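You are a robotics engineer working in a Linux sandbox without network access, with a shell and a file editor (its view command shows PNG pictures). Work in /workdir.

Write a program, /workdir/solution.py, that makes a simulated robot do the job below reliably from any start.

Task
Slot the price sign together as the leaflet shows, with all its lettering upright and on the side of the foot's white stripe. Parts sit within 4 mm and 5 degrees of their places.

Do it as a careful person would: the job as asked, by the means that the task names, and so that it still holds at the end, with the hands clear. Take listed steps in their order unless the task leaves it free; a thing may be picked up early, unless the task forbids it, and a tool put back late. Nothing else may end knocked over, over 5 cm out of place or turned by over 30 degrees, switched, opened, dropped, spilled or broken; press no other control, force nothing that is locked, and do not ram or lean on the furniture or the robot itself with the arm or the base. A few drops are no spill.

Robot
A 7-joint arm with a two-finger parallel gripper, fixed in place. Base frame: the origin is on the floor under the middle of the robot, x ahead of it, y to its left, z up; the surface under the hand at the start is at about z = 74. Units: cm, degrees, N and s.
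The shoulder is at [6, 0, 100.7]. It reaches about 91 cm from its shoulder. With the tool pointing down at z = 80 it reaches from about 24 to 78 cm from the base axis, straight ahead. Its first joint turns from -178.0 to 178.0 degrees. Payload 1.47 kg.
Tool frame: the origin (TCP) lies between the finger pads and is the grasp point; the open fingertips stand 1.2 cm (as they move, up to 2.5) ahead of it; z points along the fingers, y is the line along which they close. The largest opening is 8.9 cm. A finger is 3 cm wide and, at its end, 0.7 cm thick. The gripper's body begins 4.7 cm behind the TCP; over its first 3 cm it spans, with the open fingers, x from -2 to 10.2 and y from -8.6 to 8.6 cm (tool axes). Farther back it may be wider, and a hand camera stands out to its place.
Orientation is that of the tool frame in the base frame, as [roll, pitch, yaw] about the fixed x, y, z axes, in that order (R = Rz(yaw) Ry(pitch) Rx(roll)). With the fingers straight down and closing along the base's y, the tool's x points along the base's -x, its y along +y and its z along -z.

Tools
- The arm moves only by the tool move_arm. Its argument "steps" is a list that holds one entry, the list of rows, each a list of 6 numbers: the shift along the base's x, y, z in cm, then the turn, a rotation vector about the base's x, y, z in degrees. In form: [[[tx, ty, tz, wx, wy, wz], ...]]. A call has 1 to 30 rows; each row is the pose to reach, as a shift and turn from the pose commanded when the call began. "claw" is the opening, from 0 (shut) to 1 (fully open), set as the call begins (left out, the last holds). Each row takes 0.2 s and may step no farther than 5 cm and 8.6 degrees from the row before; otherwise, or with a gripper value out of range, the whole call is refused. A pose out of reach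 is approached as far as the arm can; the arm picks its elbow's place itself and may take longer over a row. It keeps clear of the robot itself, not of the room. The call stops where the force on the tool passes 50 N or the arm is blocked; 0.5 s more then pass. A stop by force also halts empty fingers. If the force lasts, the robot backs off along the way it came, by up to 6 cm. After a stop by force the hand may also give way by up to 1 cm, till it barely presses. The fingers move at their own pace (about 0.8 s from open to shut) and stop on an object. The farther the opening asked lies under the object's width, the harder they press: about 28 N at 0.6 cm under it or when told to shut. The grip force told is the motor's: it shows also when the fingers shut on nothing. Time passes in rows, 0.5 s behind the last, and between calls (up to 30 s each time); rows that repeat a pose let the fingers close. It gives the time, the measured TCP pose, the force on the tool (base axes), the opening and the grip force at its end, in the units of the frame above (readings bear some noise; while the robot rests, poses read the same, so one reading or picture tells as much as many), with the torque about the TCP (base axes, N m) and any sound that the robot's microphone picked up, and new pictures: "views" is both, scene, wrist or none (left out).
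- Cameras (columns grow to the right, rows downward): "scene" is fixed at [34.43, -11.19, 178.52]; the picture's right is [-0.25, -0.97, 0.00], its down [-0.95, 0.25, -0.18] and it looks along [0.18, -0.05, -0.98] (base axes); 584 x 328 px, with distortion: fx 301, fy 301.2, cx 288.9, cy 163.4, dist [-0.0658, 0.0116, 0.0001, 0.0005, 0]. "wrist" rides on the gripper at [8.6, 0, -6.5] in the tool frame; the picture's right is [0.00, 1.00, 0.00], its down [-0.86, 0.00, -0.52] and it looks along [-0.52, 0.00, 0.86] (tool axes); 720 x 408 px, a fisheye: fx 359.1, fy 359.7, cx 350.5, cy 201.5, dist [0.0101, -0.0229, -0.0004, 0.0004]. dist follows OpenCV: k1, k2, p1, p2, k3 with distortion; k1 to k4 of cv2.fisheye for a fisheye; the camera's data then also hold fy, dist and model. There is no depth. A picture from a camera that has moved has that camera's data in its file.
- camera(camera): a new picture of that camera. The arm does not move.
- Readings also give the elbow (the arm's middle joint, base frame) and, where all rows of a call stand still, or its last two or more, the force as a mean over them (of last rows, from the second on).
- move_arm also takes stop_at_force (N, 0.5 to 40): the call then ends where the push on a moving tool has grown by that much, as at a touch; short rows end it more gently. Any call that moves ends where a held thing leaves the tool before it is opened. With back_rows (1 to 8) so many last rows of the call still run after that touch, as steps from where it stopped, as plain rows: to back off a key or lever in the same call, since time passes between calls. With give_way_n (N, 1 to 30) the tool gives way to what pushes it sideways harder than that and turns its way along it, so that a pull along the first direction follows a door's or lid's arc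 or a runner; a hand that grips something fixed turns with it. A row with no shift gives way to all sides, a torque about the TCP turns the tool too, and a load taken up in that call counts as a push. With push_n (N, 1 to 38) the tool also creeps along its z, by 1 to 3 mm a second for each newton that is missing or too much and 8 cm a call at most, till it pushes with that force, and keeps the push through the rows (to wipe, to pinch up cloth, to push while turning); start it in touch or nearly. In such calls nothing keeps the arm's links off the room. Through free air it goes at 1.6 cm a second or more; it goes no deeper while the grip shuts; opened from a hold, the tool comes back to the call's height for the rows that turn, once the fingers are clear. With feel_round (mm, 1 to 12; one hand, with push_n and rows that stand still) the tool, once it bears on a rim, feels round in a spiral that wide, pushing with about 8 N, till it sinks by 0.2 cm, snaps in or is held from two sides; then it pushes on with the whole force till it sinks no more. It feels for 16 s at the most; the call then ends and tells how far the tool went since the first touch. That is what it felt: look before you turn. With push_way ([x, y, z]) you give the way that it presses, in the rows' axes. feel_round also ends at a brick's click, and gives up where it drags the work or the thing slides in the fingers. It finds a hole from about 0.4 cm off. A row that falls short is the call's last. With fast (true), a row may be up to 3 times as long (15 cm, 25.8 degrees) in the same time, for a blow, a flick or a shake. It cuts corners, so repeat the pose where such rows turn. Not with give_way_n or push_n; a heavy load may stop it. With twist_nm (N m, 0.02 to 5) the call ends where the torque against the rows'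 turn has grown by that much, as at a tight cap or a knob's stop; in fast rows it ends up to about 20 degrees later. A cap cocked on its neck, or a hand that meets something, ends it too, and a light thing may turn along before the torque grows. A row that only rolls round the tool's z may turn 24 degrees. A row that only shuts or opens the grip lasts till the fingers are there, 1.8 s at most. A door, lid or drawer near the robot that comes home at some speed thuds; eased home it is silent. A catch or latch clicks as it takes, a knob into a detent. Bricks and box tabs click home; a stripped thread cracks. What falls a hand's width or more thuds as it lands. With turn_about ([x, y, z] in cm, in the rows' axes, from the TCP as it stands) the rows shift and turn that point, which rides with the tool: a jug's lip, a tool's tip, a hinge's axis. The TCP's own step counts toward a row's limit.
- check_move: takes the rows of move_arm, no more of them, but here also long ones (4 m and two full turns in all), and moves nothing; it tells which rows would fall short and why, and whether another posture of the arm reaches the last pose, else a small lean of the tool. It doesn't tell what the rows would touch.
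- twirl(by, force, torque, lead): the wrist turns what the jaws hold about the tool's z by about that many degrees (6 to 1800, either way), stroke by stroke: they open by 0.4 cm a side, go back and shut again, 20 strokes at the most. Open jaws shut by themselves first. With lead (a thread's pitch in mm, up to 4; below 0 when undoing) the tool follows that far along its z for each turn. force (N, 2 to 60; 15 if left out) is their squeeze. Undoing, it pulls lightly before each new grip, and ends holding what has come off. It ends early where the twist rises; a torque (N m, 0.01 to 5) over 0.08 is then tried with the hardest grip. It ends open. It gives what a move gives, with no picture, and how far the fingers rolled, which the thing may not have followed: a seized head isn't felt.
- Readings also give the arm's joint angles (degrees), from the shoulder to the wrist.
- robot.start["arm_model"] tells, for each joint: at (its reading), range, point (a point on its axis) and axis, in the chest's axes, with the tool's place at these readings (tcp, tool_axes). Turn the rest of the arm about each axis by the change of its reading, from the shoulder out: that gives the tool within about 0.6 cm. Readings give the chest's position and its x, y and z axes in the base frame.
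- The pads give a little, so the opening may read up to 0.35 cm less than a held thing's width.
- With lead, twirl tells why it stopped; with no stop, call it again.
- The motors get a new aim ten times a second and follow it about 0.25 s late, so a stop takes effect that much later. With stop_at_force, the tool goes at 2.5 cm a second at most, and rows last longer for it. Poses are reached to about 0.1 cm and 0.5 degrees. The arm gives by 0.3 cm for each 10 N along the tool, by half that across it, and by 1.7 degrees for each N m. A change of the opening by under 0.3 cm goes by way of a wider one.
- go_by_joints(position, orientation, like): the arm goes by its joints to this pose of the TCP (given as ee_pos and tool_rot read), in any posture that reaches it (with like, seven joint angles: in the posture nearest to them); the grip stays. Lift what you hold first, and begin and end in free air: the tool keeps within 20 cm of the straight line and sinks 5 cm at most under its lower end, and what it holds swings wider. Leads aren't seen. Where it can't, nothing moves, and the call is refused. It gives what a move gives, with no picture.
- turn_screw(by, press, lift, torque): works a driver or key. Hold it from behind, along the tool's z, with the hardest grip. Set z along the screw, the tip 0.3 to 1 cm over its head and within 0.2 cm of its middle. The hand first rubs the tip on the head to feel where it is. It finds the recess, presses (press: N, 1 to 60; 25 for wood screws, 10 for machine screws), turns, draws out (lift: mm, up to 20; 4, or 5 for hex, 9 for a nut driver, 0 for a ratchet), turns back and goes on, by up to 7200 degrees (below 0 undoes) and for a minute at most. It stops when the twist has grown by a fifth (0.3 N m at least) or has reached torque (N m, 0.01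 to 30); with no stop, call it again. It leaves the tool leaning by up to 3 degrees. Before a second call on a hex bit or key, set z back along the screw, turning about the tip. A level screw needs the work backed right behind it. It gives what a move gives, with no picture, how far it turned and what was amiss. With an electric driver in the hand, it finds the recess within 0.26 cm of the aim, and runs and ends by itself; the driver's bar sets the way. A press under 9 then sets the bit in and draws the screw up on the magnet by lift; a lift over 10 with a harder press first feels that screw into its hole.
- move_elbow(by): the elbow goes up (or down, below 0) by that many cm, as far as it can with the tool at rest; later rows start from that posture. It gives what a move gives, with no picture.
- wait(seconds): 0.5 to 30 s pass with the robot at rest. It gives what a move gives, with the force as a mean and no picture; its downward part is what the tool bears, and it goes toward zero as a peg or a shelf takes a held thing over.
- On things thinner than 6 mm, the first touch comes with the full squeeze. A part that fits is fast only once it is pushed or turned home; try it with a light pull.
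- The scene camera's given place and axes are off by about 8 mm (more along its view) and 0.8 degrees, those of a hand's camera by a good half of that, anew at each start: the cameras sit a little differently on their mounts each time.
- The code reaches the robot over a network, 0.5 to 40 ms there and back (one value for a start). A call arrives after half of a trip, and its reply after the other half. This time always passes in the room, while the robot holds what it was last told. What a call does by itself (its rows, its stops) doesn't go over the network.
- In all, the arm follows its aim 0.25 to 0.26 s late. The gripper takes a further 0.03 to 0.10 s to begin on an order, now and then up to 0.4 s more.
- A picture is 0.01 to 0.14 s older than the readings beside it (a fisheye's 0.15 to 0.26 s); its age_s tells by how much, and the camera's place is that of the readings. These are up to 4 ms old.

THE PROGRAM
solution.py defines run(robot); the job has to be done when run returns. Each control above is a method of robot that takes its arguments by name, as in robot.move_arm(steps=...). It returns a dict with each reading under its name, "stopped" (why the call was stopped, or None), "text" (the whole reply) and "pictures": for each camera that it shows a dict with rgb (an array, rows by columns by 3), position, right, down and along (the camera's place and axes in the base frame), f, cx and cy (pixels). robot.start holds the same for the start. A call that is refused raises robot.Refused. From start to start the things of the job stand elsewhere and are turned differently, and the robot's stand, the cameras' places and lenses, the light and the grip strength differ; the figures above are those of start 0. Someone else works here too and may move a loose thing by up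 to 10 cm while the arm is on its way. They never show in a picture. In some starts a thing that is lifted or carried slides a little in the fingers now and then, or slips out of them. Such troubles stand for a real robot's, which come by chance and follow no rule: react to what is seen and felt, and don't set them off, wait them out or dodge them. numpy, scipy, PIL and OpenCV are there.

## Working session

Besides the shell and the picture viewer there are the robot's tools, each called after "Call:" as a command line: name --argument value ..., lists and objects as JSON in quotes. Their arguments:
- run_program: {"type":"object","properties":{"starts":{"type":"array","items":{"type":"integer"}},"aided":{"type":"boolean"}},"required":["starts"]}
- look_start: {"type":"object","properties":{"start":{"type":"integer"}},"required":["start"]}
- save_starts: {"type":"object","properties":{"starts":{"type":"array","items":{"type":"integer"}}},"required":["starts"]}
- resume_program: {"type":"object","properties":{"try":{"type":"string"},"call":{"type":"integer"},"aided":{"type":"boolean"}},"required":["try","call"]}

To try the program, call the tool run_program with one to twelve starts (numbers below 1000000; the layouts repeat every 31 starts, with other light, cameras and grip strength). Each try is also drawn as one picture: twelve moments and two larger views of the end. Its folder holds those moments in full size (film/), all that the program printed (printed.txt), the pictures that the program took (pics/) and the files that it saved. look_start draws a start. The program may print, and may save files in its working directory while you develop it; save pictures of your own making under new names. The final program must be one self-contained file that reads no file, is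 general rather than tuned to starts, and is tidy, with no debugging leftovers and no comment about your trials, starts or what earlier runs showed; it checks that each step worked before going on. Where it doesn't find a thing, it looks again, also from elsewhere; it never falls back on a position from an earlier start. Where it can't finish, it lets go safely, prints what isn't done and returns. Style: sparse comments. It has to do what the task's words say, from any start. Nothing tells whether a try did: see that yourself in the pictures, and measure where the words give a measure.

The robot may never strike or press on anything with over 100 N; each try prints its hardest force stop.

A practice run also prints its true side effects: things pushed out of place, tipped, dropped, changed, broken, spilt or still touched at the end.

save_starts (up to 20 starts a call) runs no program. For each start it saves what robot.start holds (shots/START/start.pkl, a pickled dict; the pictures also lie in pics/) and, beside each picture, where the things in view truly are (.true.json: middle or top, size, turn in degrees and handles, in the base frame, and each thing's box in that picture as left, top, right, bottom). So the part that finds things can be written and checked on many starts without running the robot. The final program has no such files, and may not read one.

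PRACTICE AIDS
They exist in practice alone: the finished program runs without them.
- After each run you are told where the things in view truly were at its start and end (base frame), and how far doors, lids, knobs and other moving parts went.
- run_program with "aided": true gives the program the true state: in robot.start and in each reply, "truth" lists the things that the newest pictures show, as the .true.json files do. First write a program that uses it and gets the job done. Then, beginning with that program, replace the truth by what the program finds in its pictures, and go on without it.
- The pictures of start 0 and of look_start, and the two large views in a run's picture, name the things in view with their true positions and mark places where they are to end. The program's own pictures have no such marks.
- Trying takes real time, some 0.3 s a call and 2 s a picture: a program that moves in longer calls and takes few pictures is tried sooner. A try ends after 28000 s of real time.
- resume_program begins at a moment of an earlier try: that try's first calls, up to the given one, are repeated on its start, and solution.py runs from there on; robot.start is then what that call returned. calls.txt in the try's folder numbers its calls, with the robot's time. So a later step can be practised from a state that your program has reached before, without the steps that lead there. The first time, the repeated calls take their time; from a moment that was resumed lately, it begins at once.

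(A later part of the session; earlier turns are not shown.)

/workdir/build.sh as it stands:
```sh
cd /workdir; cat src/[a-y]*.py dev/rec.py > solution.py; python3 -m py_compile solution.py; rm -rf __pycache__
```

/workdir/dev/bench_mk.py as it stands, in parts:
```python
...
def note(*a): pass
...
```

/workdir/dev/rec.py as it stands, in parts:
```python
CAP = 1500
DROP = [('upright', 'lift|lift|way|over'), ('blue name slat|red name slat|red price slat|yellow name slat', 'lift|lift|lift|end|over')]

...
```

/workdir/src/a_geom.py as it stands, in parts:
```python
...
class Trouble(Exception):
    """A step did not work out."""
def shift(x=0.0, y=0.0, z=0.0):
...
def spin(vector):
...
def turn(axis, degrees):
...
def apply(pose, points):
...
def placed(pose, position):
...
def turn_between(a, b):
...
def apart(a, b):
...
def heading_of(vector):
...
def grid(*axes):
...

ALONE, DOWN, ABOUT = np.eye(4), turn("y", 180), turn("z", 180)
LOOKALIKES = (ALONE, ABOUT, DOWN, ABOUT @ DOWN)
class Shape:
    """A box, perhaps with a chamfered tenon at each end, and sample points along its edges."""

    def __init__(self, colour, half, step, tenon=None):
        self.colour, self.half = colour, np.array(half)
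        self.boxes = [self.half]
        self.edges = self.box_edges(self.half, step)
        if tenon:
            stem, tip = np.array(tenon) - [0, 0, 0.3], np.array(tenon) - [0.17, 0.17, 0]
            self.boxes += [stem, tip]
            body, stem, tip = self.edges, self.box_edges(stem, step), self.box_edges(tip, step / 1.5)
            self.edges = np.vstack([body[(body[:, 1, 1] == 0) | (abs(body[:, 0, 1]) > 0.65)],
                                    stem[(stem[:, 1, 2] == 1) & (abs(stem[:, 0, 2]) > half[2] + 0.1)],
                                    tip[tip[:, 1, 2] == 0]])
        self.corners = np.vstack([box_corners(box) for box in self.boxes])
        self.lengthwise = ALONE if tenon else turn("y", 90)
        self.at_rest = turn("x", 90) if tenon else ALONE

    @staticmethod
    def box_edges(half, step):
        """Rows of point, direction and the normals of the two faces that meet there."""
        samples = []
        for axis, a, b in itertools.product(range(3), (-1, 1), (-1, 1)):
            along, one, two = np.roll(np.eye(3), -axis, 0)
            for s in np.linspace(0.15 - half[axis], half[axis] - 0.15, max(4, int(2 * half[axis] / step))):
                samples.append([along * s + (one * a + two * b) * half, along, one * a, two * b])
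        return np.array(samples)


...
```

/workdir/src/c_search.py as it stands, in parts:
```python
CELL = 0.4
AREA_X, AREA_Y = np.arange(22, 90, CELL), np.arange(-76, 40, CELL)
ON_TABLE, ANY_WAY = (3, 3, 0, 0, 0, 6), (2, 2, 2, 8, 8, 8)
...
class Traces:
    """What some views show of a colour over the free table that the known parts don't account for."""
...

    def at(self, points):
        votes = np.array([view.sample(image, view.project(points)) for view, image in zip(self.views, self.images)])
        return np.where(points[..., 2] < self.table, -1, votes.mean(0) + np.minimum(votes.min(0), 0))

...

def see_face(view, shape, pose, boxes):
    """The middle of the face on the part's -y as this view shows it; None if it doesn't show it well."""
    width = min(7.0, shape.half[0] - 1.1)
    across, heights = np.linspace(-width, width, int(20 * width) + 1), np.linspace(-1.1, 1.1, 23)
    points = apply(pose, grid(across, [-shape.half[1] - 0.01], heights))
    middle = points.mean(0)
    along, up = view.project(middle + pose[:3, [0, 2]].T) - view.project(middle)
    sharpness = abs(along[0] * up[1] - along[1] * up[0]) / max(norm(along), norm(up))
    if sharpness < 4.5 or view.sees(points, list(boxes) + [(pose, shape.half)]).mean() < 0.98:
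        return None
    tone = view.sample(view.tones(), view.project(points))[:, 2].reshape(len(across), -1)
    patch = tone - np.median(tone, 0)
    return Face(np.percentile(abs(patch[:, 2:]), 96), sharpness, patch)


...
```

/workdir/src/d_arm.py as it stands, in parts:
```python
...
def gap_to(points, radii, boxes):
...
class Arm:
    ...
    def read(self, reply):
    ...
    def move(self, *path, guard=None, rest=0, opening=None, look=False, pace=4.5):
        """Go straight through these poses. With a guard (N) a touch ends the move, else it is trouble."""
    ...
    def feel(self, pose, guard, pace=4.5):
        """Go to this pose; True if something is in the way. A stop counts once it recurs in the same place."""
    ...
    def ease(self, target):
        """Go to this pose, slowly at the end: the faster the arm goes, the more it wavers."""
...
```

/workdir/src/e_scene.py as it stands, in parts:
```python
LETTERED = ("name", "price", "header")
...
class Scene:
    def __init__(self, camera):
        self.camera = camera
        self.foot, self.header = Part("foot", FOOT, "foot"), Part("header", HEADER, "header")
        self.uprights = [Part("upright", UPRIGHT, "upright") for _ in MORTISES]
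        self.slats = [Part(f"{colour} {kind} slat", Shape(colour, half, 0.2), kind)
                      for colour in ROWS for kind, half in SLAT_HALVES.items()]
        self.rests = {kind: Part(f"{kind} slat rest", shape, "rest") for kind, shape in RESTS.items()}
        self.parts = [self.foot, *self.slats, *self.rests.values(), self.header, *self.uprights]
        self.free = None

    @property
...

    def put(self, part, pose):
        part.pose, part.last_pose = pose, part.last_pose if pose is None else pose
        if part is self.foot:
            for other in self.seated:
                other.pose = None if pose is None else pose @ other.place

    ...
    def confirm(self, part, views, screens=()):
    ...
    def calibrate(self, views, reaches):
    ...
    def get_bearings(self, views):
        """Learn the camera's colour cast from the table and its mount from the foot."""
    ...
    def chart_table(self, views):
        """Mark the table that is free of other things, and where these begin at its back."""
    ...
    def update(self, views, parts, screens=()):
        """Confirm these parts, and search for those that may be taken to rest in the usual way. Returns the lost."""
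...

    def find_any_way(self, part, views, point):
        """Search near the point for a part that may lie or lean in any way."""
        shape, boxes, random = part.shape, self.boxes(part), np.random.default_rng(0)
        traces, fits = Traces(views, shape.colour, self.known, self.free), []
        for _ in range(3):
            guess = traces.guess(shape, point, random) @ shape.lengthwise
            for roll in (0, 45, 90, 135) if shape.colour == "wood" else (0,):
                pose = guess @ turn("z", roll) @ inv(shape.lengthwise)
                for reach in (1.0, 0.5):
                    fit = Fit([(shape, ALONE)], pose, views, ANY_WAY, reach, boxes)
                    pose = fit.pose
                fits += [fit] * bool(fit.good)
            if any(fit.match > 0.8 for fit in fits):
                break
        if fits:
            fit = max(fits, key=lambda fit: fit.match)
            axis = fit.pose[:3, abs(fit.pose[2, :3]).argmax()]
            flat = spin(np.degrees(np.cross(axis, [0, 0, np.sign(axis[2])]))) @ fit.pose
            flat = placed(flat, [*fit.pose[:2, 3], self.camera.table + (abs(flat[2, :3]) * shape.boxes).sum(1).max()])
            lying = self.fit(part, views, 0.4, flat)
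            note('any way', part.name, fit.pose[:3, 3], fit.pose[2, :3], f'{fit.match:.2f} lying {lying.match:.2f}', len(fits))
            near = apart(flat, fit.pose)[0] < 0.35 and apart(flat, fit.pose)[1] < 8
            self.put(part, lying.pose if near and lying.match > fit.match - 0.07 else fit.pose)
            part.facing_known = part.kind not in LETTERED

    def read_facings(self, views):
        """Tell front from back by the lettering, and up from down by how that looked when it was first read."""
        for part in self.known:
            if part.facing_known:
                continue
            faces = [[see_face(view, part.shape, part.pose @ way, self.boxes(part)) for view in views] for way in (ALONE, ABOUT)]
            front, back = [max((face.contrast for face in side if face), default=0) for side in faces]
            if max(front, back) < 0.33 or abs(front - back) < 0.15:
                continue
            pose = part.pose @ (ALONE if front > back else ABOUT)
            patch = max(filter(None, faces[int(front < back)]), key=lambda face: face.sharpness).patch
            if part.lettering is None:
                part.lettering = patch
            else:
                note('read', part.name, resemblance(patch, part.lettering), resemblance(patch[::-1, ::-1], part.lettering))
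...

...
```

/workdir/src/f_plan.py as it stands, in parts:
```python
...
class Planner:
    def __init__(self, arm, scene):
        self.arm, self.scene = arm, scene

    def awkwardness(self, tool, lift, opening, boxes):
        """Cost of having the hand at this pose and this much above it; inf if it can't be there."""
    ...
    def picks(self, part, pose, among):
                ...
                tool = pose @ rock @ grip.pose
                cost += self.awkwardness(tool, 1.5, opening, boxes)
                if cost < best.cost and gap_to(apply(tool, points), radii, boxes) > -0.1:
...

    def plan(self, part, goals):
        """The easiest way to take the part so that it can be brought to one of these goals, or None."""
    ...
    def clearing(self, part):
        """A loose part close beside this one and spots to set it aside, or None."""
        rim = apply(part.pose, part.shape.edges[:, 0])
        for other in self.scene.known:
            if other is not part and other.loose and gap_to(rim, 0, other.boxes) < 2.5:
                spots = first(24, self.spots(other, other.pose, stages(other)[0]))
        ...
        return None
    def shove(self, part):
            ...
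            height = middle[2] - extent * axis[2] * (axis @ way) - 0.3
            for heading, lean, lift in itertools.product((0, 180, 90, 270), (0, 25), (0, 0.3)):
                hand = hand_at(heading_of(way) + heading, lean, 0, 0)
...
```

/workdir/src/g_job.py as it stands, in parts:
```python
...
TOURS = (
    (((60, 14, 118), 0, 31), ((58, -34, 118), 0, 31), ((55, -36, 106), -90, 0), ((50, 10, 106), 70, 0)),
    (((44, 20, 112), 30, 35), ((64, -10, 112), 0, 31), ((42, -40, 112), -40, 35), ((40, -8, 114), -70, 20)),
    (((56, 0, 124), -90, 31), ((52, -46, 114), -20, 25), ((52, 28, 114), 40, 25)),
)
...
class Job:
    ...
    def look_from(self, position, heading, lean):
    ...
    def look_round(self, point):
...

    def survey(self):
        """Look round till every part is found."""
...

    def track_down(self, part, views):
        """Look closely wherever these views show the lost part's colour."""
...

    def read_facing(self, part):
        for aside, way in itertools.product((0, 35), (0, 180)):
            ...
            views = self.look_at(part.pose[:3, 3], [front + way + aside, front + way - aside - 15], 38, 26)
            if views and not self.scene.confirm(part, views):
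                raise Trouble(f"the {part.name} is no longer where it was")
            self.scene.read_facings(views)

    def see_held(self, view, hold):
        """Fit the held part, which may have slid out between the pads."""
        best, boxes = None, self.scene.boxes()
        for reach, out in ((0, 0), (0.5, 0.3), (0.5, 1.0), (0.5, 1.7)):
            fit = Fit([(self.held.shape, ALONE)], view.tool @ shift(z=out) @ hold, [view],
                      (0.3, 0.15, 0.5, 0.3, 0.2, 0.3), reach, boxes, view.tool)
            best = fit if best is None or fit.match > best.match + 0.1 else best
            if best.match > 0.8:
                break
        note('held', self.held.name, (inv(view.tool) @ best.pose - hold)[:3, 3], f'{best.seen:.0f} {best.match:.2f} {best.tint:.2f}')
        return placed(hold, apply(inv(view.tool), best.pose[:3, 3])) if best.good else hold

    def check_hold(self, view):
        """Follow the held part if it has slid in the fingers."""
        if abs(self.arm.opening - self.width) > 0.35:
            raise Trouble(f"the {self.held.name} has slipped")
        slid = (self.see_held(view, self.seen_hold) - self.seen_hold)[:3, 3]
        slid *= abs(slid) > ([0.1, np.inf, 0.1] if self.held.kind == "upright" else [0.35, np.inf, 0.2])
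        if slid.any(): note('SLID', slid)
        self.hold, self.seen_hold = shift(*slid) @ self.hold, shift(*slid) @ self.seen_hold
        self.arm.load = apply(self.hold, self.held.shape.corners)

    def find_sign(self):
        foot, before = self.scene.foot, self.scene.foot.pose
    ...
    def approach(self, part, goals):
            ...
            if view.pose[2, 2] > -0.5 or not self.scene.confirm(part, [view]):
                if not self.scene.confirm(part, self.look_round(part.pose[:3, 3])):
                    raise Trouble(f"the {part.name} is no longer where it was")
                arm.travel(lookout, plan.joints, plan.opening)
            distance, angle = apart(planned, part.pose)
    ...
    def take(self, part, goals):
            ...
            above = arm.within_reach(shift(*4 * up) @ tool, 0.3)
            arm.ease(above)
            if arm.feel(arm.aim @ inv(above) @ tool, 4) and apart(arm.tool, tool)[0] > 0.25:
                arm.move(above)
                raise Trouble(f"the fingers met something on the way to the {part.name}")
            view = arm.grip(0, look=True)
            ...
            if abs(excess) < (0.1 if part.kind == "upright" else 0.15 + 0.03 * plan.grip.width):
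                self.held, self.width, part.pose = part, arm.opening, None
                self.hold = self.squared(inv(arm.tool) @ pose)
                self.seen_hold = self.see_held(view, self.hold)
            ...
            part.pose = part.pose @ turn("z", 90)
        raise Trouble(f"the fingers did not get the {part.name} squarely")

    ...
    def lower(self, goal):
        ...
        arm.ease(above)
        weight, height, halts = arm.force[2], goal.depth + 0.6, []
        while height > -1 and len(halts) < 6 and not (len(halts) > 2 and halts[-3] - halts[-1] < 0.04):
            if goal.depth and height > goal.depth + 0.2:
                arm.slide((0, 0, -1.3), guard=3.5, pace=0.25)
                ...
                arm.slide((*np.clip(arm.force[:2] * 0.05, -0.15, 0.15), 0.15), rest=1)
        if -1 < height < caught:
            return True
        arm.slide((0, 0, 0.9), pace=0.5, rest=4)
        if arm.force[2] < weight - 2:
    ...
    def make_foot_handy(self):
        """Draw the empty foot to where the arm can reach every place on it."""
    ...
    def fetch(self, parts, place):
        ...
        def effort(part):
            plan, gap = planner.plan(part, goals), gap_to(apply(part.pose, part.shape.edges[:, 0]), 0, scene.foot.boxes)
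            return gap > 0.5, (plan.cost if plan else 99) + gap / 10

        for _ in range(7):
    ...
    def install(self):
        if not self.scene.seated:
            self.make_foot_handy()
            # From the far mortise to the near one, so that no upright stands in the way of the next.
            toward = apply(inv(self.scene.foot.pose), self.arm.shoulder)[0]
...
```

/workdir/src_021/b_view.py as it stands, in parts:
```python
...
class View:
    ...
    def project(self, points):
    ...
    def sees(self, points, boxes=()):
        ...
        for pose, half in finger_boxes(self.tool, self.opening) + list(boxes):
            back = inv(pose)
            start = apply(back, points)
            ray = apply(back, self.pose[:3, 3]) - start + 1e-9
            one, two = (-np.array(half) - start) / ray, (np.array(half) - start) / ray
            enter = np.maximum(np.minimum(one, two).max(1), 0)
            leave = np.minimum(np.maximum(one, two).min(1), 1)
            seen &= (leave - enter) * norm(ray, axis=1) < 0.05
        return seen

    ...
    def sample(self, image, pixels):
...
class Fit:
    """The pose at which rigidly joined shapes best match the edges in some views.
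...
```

View /workdir/v/a.png

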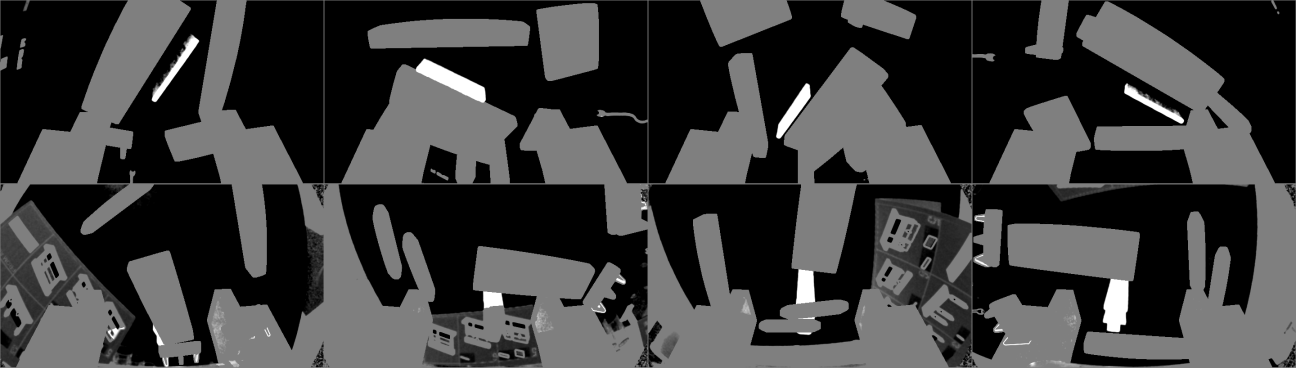

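```bash
cd /workdir && cp -r src src_022 && python3 - <<'EOF'
import re
def sub(f,a,b):
    s=open('src/'+f).read(); assert s.count(a)==1,(f,a,s.count(a)); open('src/'+f,'w').write(s.replace(a,b))
sub('a_geom.py','''ALONE, DOWN, ABOUT =''','''def passage(starts, ways, half):
    """Where lines enter and leave a box round the origin, in lengths of their ways."""
    one, two = (-np.array(half) - starts) / (ways + 1e-9), (np.array(half) - starts) / (ways + 1e-9)
    return np.minimum(one, two).max(-1), np.maximum(one, two).min(-1)


ALONE, DOWN, ABOUT =''')
sub('b_view.py','''            back = inv(pose)
            start = apply(back, points)
            ray = apply(back, self.pose[:3, 3]) - start + 1e-9
            one, two = (-np.array(half) - start) / ray, (np.array(half) - start) / ray
            enter = np.maximum(np.minimum(one, two).max(1), 0)
            leave = np.minimum(np.maximum(one, two).min(1), 1)
            seen &= (leave - enter) * norm(ray, axis=1) < 0.05
''','''            starts = apply(inv(pose), points)
            rays = apply(inv(pose), self.pose[:3, 3]) - starts
            enter, leave = passage(starts, rays, half)
            seen &= (np.minimum(leave, 1) - np.maximum(enter, 0)) * norm(rays, axis=1) < 0.05
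''')
s=open('src/c_search.py').read()
a=s.index('    def at(self, points):'); b=s.index('def see_face')
s=s[:a]+'''    def votes(self, points):
        return np.array([view.sample(image, view.project(points)) for view, image in zip(self.views, self.images)])

    def at(self, points):
        votes = self.votes(points)
        return votes.mean(0) + np.minimum(votes.min(0), 0)

    def places(self, part):
        """Where to look for the part: where it was, unless it has clearly gone, and where most of its colour shows."""
        if part.last_pose is not None and self.at(apply(part.last_pose, part.shape.edges[:, 0] * 0.9)).mean() > -0.05:
            yield part.last_pose[:3, 3]
        heights = self.table + np.array([0.5, 1.5, 3, 5, 7, 10, 14, 19])
        support = self.at(grid(AREA_X, AREA_Y, heights)).reshape(len(AREA_X), len(AREA_Y), -1)
        chart = cv2.GaussianBlur(np.interp(support.max(2), (0.09, 0.22), (0, 1)), (0, 0), 2 / CELL)
        for _ in range(3):
            i, j = np.unravel_index(chart.argmax(), chart.shape)
            if chart[i, j] < 0.08:
                return
            yield np.array([AREA_X[i], AREA_Y[j], heights[support[i, j].argmax()]])
            cv2.circle(chart, (int(j), int(i)), int(10 / CELL), 0.0, -1)

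    def guess(self, shape, point, random):
        """A pose near the point at which the shape's rim lies on the colour and its body covers it, in all views."""
        rim = shape.edges[random.choice(len(shape.edges), 60), 0]
        rim -= 0.15 * np.sign(rim)
        places = point + random.uniform(-1, 1, (100000, 3)) * (shape.half.max() + 5)
        places = places[places[:, 2] > self.table]
        support = self.at(places)
        sights = [(view.pose[:3, 3], place) for view, votes in zip(self.views, self.votes(places))
                  for place in places[(support > 0.05) & (votes > 0.25)][:25]]
        eyes, aims = np.reshape(sights, (-1, 2, 3)).transpose(1, 0, 2)
        places = places[np.argsort(-support)[:1500]]
        angles = np.c_[random.choice((0, 90), (len(places), 2)), random.uniform(0, 180, len(places))]
        turns = Rotation.from_euler("xyz", angles, degrees=True)
        for spread in np.geomspace(1, 0.04, 14):
            axes = turns.as_matrix()
            offsets = rim @ axes.transpose(0, 2, 1)
            places[:, 2] = np.maximum(places[:, 2], self.table + 0.15 - offsets[..., 2].min(1))
            enter, leave = passage((eyes - places[:, None]) @ axes, (aims - eyes) @ axes, shape.corners.max(0) + 0.1)
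            scores = self.at(places[:, None] + offsets).mean(1) + 0.7 * (enter < leave).sum(1) / (len(eyes) + 1)
            best = np.tile(np.argsort(-scores)[:50], 20)
            noise = random.normal(size=(len(best), 6)) * spread * (np.arange(len(best)) >= 50)[:, None]
            places = places[best] + 2 * noise[:, :3]
            turns = Rotation.from_rotvec(noise[:, 3:] * 2.5 / shape.half.max()) * turns[best]
        return shift(*places[0]) @ spin(turns[0].as_rotvec(degrees=True))


'''+s[b:]
open('src/c_search.py','w').write(s)

sub('e_scene.py','''        self.free = None
''','''        self.free, self.random = None, np.random.default_rng(0)
''')
s=open('src/e_scene.py').read()
a=s.index('    def find_any_way'); b=s.index('    def read_facings')
s=s[:a]+'''    def find_any_way(self, part, views, point):
        """Search near the point for a part that may lie or lean in any way."""
        shape, boxes = part.shape, self.boxes(part)
        traces, fits = Traces(views, shape.colour, self.known, self.free), []
        for _ in range(4):
            guess = traces.guess(shape, point, self.random) @ shape.lengthwise
            for roll in (0, 45, 90, 135) if shape.colour == "wood" else (0,):
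                pose = guess @ turn("z", roll) @ inv(shape.lengthwise)
                for reach in (1.0, 0.5):
                    fit = Fit([(shape, ALONE)], pose, views, ANY_WAY, reach, boxes)
                    pose = fit.pose
                fits += [fit] * bool(fit.good)
            if any(fit.match > 0.8 for fit in fits):
                break
        if not fits:
            return
        fit = max(fits, key=lambda fit: fit.match)
        axis = fit.pose[:3, abs(fit.pose[2, :3]).argmax()]
        flat = spin(np.degrees(np.cross(axis, [0, 0, np.sign(axis[2])]))) @ fit.pose
        flat = placed(flat, [*fit.pose[:2, 3], self.camera.table + (abs(flat[2, :3]) * shape.boxes).sum(1).max()])
        lying = self.fit(part, views, 0.4, flat)
        note('any way', part.name, fit.pose[:3, 3], fit.pose[2, :3], f'{fit.match:.2f} lying {lying.match:.2f}', len(fits))
        if apart(flat, fit.pose)[0] < 0.35 and apart(flat, fit.pose)[1] < 8 and lying.match > fit.match - 0.07:
            fit = lying
        if fit.match > 0.57:
            self.put(part, fit.pose)
            part.facing_known = part.kind not in LETTERED

'''+s[b:]
open('src/e_scene.py','w').write(s)

sub('f_plan.py','''        self.arm, self.scene = arm, scene

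''','''        self.arm, self.scene, self.failures = arm, scene, []

    def doubt(self, tool):
        """Cost of trying a pick again that has failed before; inf after two failures."""
        count = sum(norm((tool - other)[:3, 3]) < 2.5 and apart(tool, other)[1] < 25 for other in self.failures)
        return 1.5 * count if count < 2 else np.inf

''')
sub('f_plan.py','cost += self.awkwardness(tool, 1.5, opening, boxes)','cost += self.awkwardness(tool, 1.5, opening, boxes) + self.doubt(tool)')
sub('f_plan.py','itertools.product((0, 180, 90, 270), (0, 25), (0, 0.3))','itertools.product((0, 180, 90, 270), (0, 25, -25), (0, 0.3))')

s=open('src/g_job.py').read()
a=s.index('    def survey(self)'); b=s.index('    def track_down')
s=s[:a]+'''    def outlooks(self):
        """Sets of views: of the table, of what the sign hides, and of the table from other sides."""
        for tour in TOURS:
            yield [view for stop in tour for view in self.look_from(*stop)]
            if tour is TOURS[0] and self.scene.seated and self.scene.foot.pose is not None:
                yield self.look_round(self.scene.foot.pose[:3, 3] + [0, 0, 4])

    def survey(self):
        """Look round till every part is found."""
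        scene = self.scene
        lost = [part for part in scene.parts if part.place is None]
        for count, views in enumerate(filter(None, self.outlooks())):
            if scene.free is None:
                scene.get_bearings(views)
            lost = scene.update(views, lost)
            if scene.free is None and scene.foot.pose is not None:
                above = [min(scene.foot.pose[0, 3], 66), scene.foot.pose[1, 3], self.camera.table + 21]
                scene.calibrate(views + self.look_from(above, 70, 31) + self.look_from(above, -70, 31), (0.6, 0.3))
                lost = scene.update(views, lost)
                scene.chart_table(views)
            scene.read_facings(views)
            for part in lost:
                if scene.free is not None and part.loose and (part.last_pose is not None or count > 1):
                    self.track_down(part, views)
            note('survey', [(p.name[:8], None if p.pose is None else (p.pose[:3, 3], round(heading_of(p.pose[:2, 0])))) for p in scene.parts])
            note('mount', self.camera.mount[:3, 3], turn_between(ALONE, self.camera.mount), self.camera.table)
            if all(part.pose is not None or part.kind == "rest" for part in lost):
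                return
        if scene.foot.pose is None:
            raise Trouble("the foot is not to be found")

'''+s[b:]
open('src/g_job.py','w').write(s)
sub('g_job.py','''            if views and not self.scene.confirm(part, views):
                raise Trouble(f"the {part.name} is no longer where it was")
            self.scene.read_facings(views)
''','''            if views:
                self.insist_on(part, views)
                self.scene.read_facings(views)
''')
sub('g_job.py','''    def read_facing(self, part):''','''    def insist_on(self, part, views):
        if not self.scene.confirm(part, views):
            self.scene.put(part, None)
            raise Trouble(f"the {part.name} is no longer where it was")

    def read_facing(self, part):''')
sub('g_job.py','''                if not self.scene.confirm(part, self.look_round(part.pose[:3, 3])):
                    raise Trouble(f"the {part.name} is no longer where it was")
''','''                self.insist_on(part, self.look_round(part.pose[:3, 3]))
''')
s=open('src/g_job.py').read()
a=s.index('    def see_held'); b=s.index('    def find_sign')
s=s[:a]+'''    def see_held(self, view, hold):
        """Fit the held part, which may have slid between the pads."""
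        best, boxes = None, self.scene.boxes()
        for x, z in sorted(grid(np.arange(-1.5, 2.1, 0.25), np.arange(0, 2.3, 0.25)), key=norm):
            fit = Fit([(self.held.shape, ALONE)], view.tool @ shift(x, 0, z) @ hold, [view],
                      (0.3, 0.15, 0.3, 0.3, 0.2, 0.3), 0, boxes, view.tool)
            best = fit if best is None or fit.match > best.match + 0.1 else best
            if best.match > 0.75:
                break
        note('held', self.held.name, (inv(view.tool) @ best.pose - hold)[:3, 3], f'{best.seen:.0f} {best.match:.2f} {best.tint:.2f}')
        return placed(hold, apply(inv(view.tool), best.pose[:3, 3])) if best.match > 0.6 and best.seen > 25 else hold

    def check_hold(self, view):
        """Follow the held part if it has slid in the fingers."""
        if abs(self.arm.opening - self.width) > 0.35:
            raise Trouble(f"the {self.held.name} has slipped")
        slid = (self.see_held(view, self.seen_hold) - self.seen_hold)[:3, 3] * [1, 0, 1]
        slid *= norm(slid) > 0.2 if self.held.kind == "upright" else abs(slid) > [0.35, 0, 0.2]
        if slid.any(): note('SLID', slid)
        self.hold, self.seen_hold = shift(*slid) @ self.hold, shift(*slid) @ self.seen_hold
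        self.arm.load = apply(self.hold, self.held.shape.corners)

'''+s[b:]
open('src/g_job.py','w').write(s)
sub('g_job.py','''            arm.ease(above)
            if arm.feel(arm.aim''','''            arm.ease(above)
            self.planner.failures.append(tool)
            if arm.feel(arm.aim''')
sub('g_job.py','''                self.held, self.width, part.pose = part, arm.opening, None
''','''                self.held, self.width, part.pose, self.planner.failures = part, arm.opening, None, []
''')
sub('g_job.py','''        arm.ease(above)
        weight, height, halts = arm.force[2], goal.depth + 0.6, []
''','''        weight, height, halts = arm.force[2], goal.depth + 0.6, []
        arm.ease(above)
''')
sub('g_job.py','''        if -1 < height < caught:
            return True
''','''        if height > caught:
            self.check_hold(arm.move(arm.aim, look=True))
            height = (arm.tool @ self.hold - goal.pose)[2, 3]
        if -1 < height < caught:
            return True
''')
sub('g_job.py','''        if not self.scene.seated:
            self.make_foot_handy()''','''        if not self.scene.seated:
            if not any(map(self.scene.touches_foot, self.scene.uprights)):
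                self.make_foot_handy()''')
sub('g_job.py','''            plan, gap = planner.plan(part, goals), gap_to(apply(part.pose, part.shape.edges[:, 0]), 0, scene.foot.boxes)
            return gap > 0.5, (plan.cost if plan else 99) + gap / 10
''','''            plan, gap = planner.plan(part, goals), scene.gap(part, scene.foot)
            return gap > 0.5, (plan.cost if plan else 99) + gap / 10
''')
sub('g_job.py','if not any(map(self.scene.touches_foot, self.scene.uprights)):','if all(self.scene.gap(part, self.scene.foot) > 0.5 for part in self.scene.known if part.kind == "upright"):')
sub('e_scene.py','''    def put(self, part, pose):''','''    @staticmethod
    def gap(part, other):
        return gap_to(apply(part.pose, part.shape.edges[:, 0]), 0, other.boxes)

    def put(self, part, pose):''')
sub('f_plan.py','''        rim = apply(part.pose, part.shape.edges[:, 0])
        for other in self.scene.known:
            if other is not part and other.loose and gap_to(rim, 0, other.boxes) < 2.5:''','''        for other in self.scene.known:
            if other is not part and other.loose and self.scene.gap(part, other) < 2.5:''')
EOF
sh build.sh; cd dev; export OMP_NUM_THREADS=1; time python3 bench.py > b1.txt; awk '{print}' b1.txt | sed 's/  */ /g' | grep -v 'd=0\.[01]'
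```

```text
3 21_start0 header - 9s
5 21_start11 blue price s [65.2 20.4 76. ] [0. 0.4 0.9] 0.89 lying 0.22 2s
6 21_start11 blue price s - 5s
7 21_start11 yellow price [67.7 25. 76.8] [0. 0. 1.] 0.84 lying 0.16 2s
8 21_start11 yellow price [67.7 25. 76.8] [0. 0. 1.] 0.83 lying 0.17 1s was 0.52 d=1.1
16 21_start3 header - 13s
17 21_start3 header [ 51.2 -21.6 76.1] [0. 0. 1.] 0.99 lying 0.99 2s
18 21_start3 header [ 51.2 -21.6 76.1] [0. 0. 1.] 0.93 lying 0.93 2s
19 21_start3 header - 8s
26 21_start7 blue name sl [51.9 19.1 75.9] [0. 1. 0.] 0.94 lying 0.20 2s was 0.52 d=1.3
30 22_start10 upright - 8s
31 22_start10 upright - 11s
32 22_start10 upright [ 60.4 -35.2 85.7] [0. 0. 1.] 0.94 lying 0.23 3s
34 22_start10 upright - 10s
36 22_start12 red price sl [74.1 -2.8 74.4] [0. 1. 0.] 0.97 lying 0.97 5s
37 22_start12 red price sl [74.1 -2.8 74.4] [0. 1. 0.] 0.93 lying 0.93 1s
38 22_start12 red price sl [74.1 -2.8 74.4] [0. 1. 0.] 0.99 lying 1.00 1s
45 22_start16 yellow name [ 57.4 -19.5 76.3] [0. 0. 1.] 0.90 lying 0.91 1s
46 22_start16 yellow name [ 57.4 -19.5 76.3] [0. 0. 1.] 0.94 lying 0.97 1s
49 22_start22 upright [ 70.6 -12.3 75.1] [0. 1. 0.] 0.54 lying 0.66 10s was 0.54 d=0.3
53 22_start4 red price sl [ 72.4 -14.1 79.1] [0. 0. 1.] 0.90 lying 0.46 2s
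59 22_start19 yellow name [72.3 -2.9 79.1] [0. 0.3 1. ] 0.93 lying 0.58 2s
real	2m8.802s
user	3m53.704s
sys	0m14.047s
```

```bash
cd /workdir && cat > dev/ed.py <<'EOF'
def sub(f,a,b):
    s=open('/workdir/src/'+f).read(); assert s.count(a)==1,(f,a,s.count(a)); open('/workdir/src/'+f,'w').write(s.replace(a,b))
def between(f,a,b,new):
    s=open('/workdir/src/'+f).read(); i=s.index(a); j=s.index(b,i); open('/workdir/src/'+f,'w').write(s[:i]+new+s[j:])
EOF
python3 - <<'EOF'
exec(open('dev/ed.py').read())
sub('g_job.py','''            self.planner.failures.append(tool)
            if arm.feel''','''            if arm.feel''')
sub('g_job.py','''                arm.move(above)
                raise Trouble(f"the fingers met''','''                self.planner.failures.append(tool)
                arm.move(above)
                raise Trouble(f"the fingers met''')
sub('g_job.py','''        raise Trouble(f"the fingers did not get''','''        self.planner.failures.append(tool)
        raise Trouble(f"the fingers did not get''')
sub('g_job.py','''            if all(part.pose is not None or part.kind == "rest" for part in lost):
''','''            lost = [part for part in lost if part.pose is None]
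            if all(part.kind == "rest" for part in lost):
''')
s=open('dev/rec.py').read()
s=s.replace("'lift|lift|lift|end|over')]","'lift|lift|way|end')]").replace("('upright', 'lift|lift|way|over')","('upright', 'lift|way|end|over')").replace("blue name slat|red name slat|red price slat|yellow name slat","blue name slat|blue price slat|red name slat|red price slat|yellow name slat|yellow price slat|header")
open('dev/rec.py','w').write(s)
EOF
head -4 dev/rec.py; sh build.sh
```

```text
CAP = 1500
DROP = [('upright', 'lift|way|end|over'), ('blue name slat|blue price slat|red name slat|red price slat|yellow name slat|yellow price slat|header', 'lift|lift|way|end')]
```

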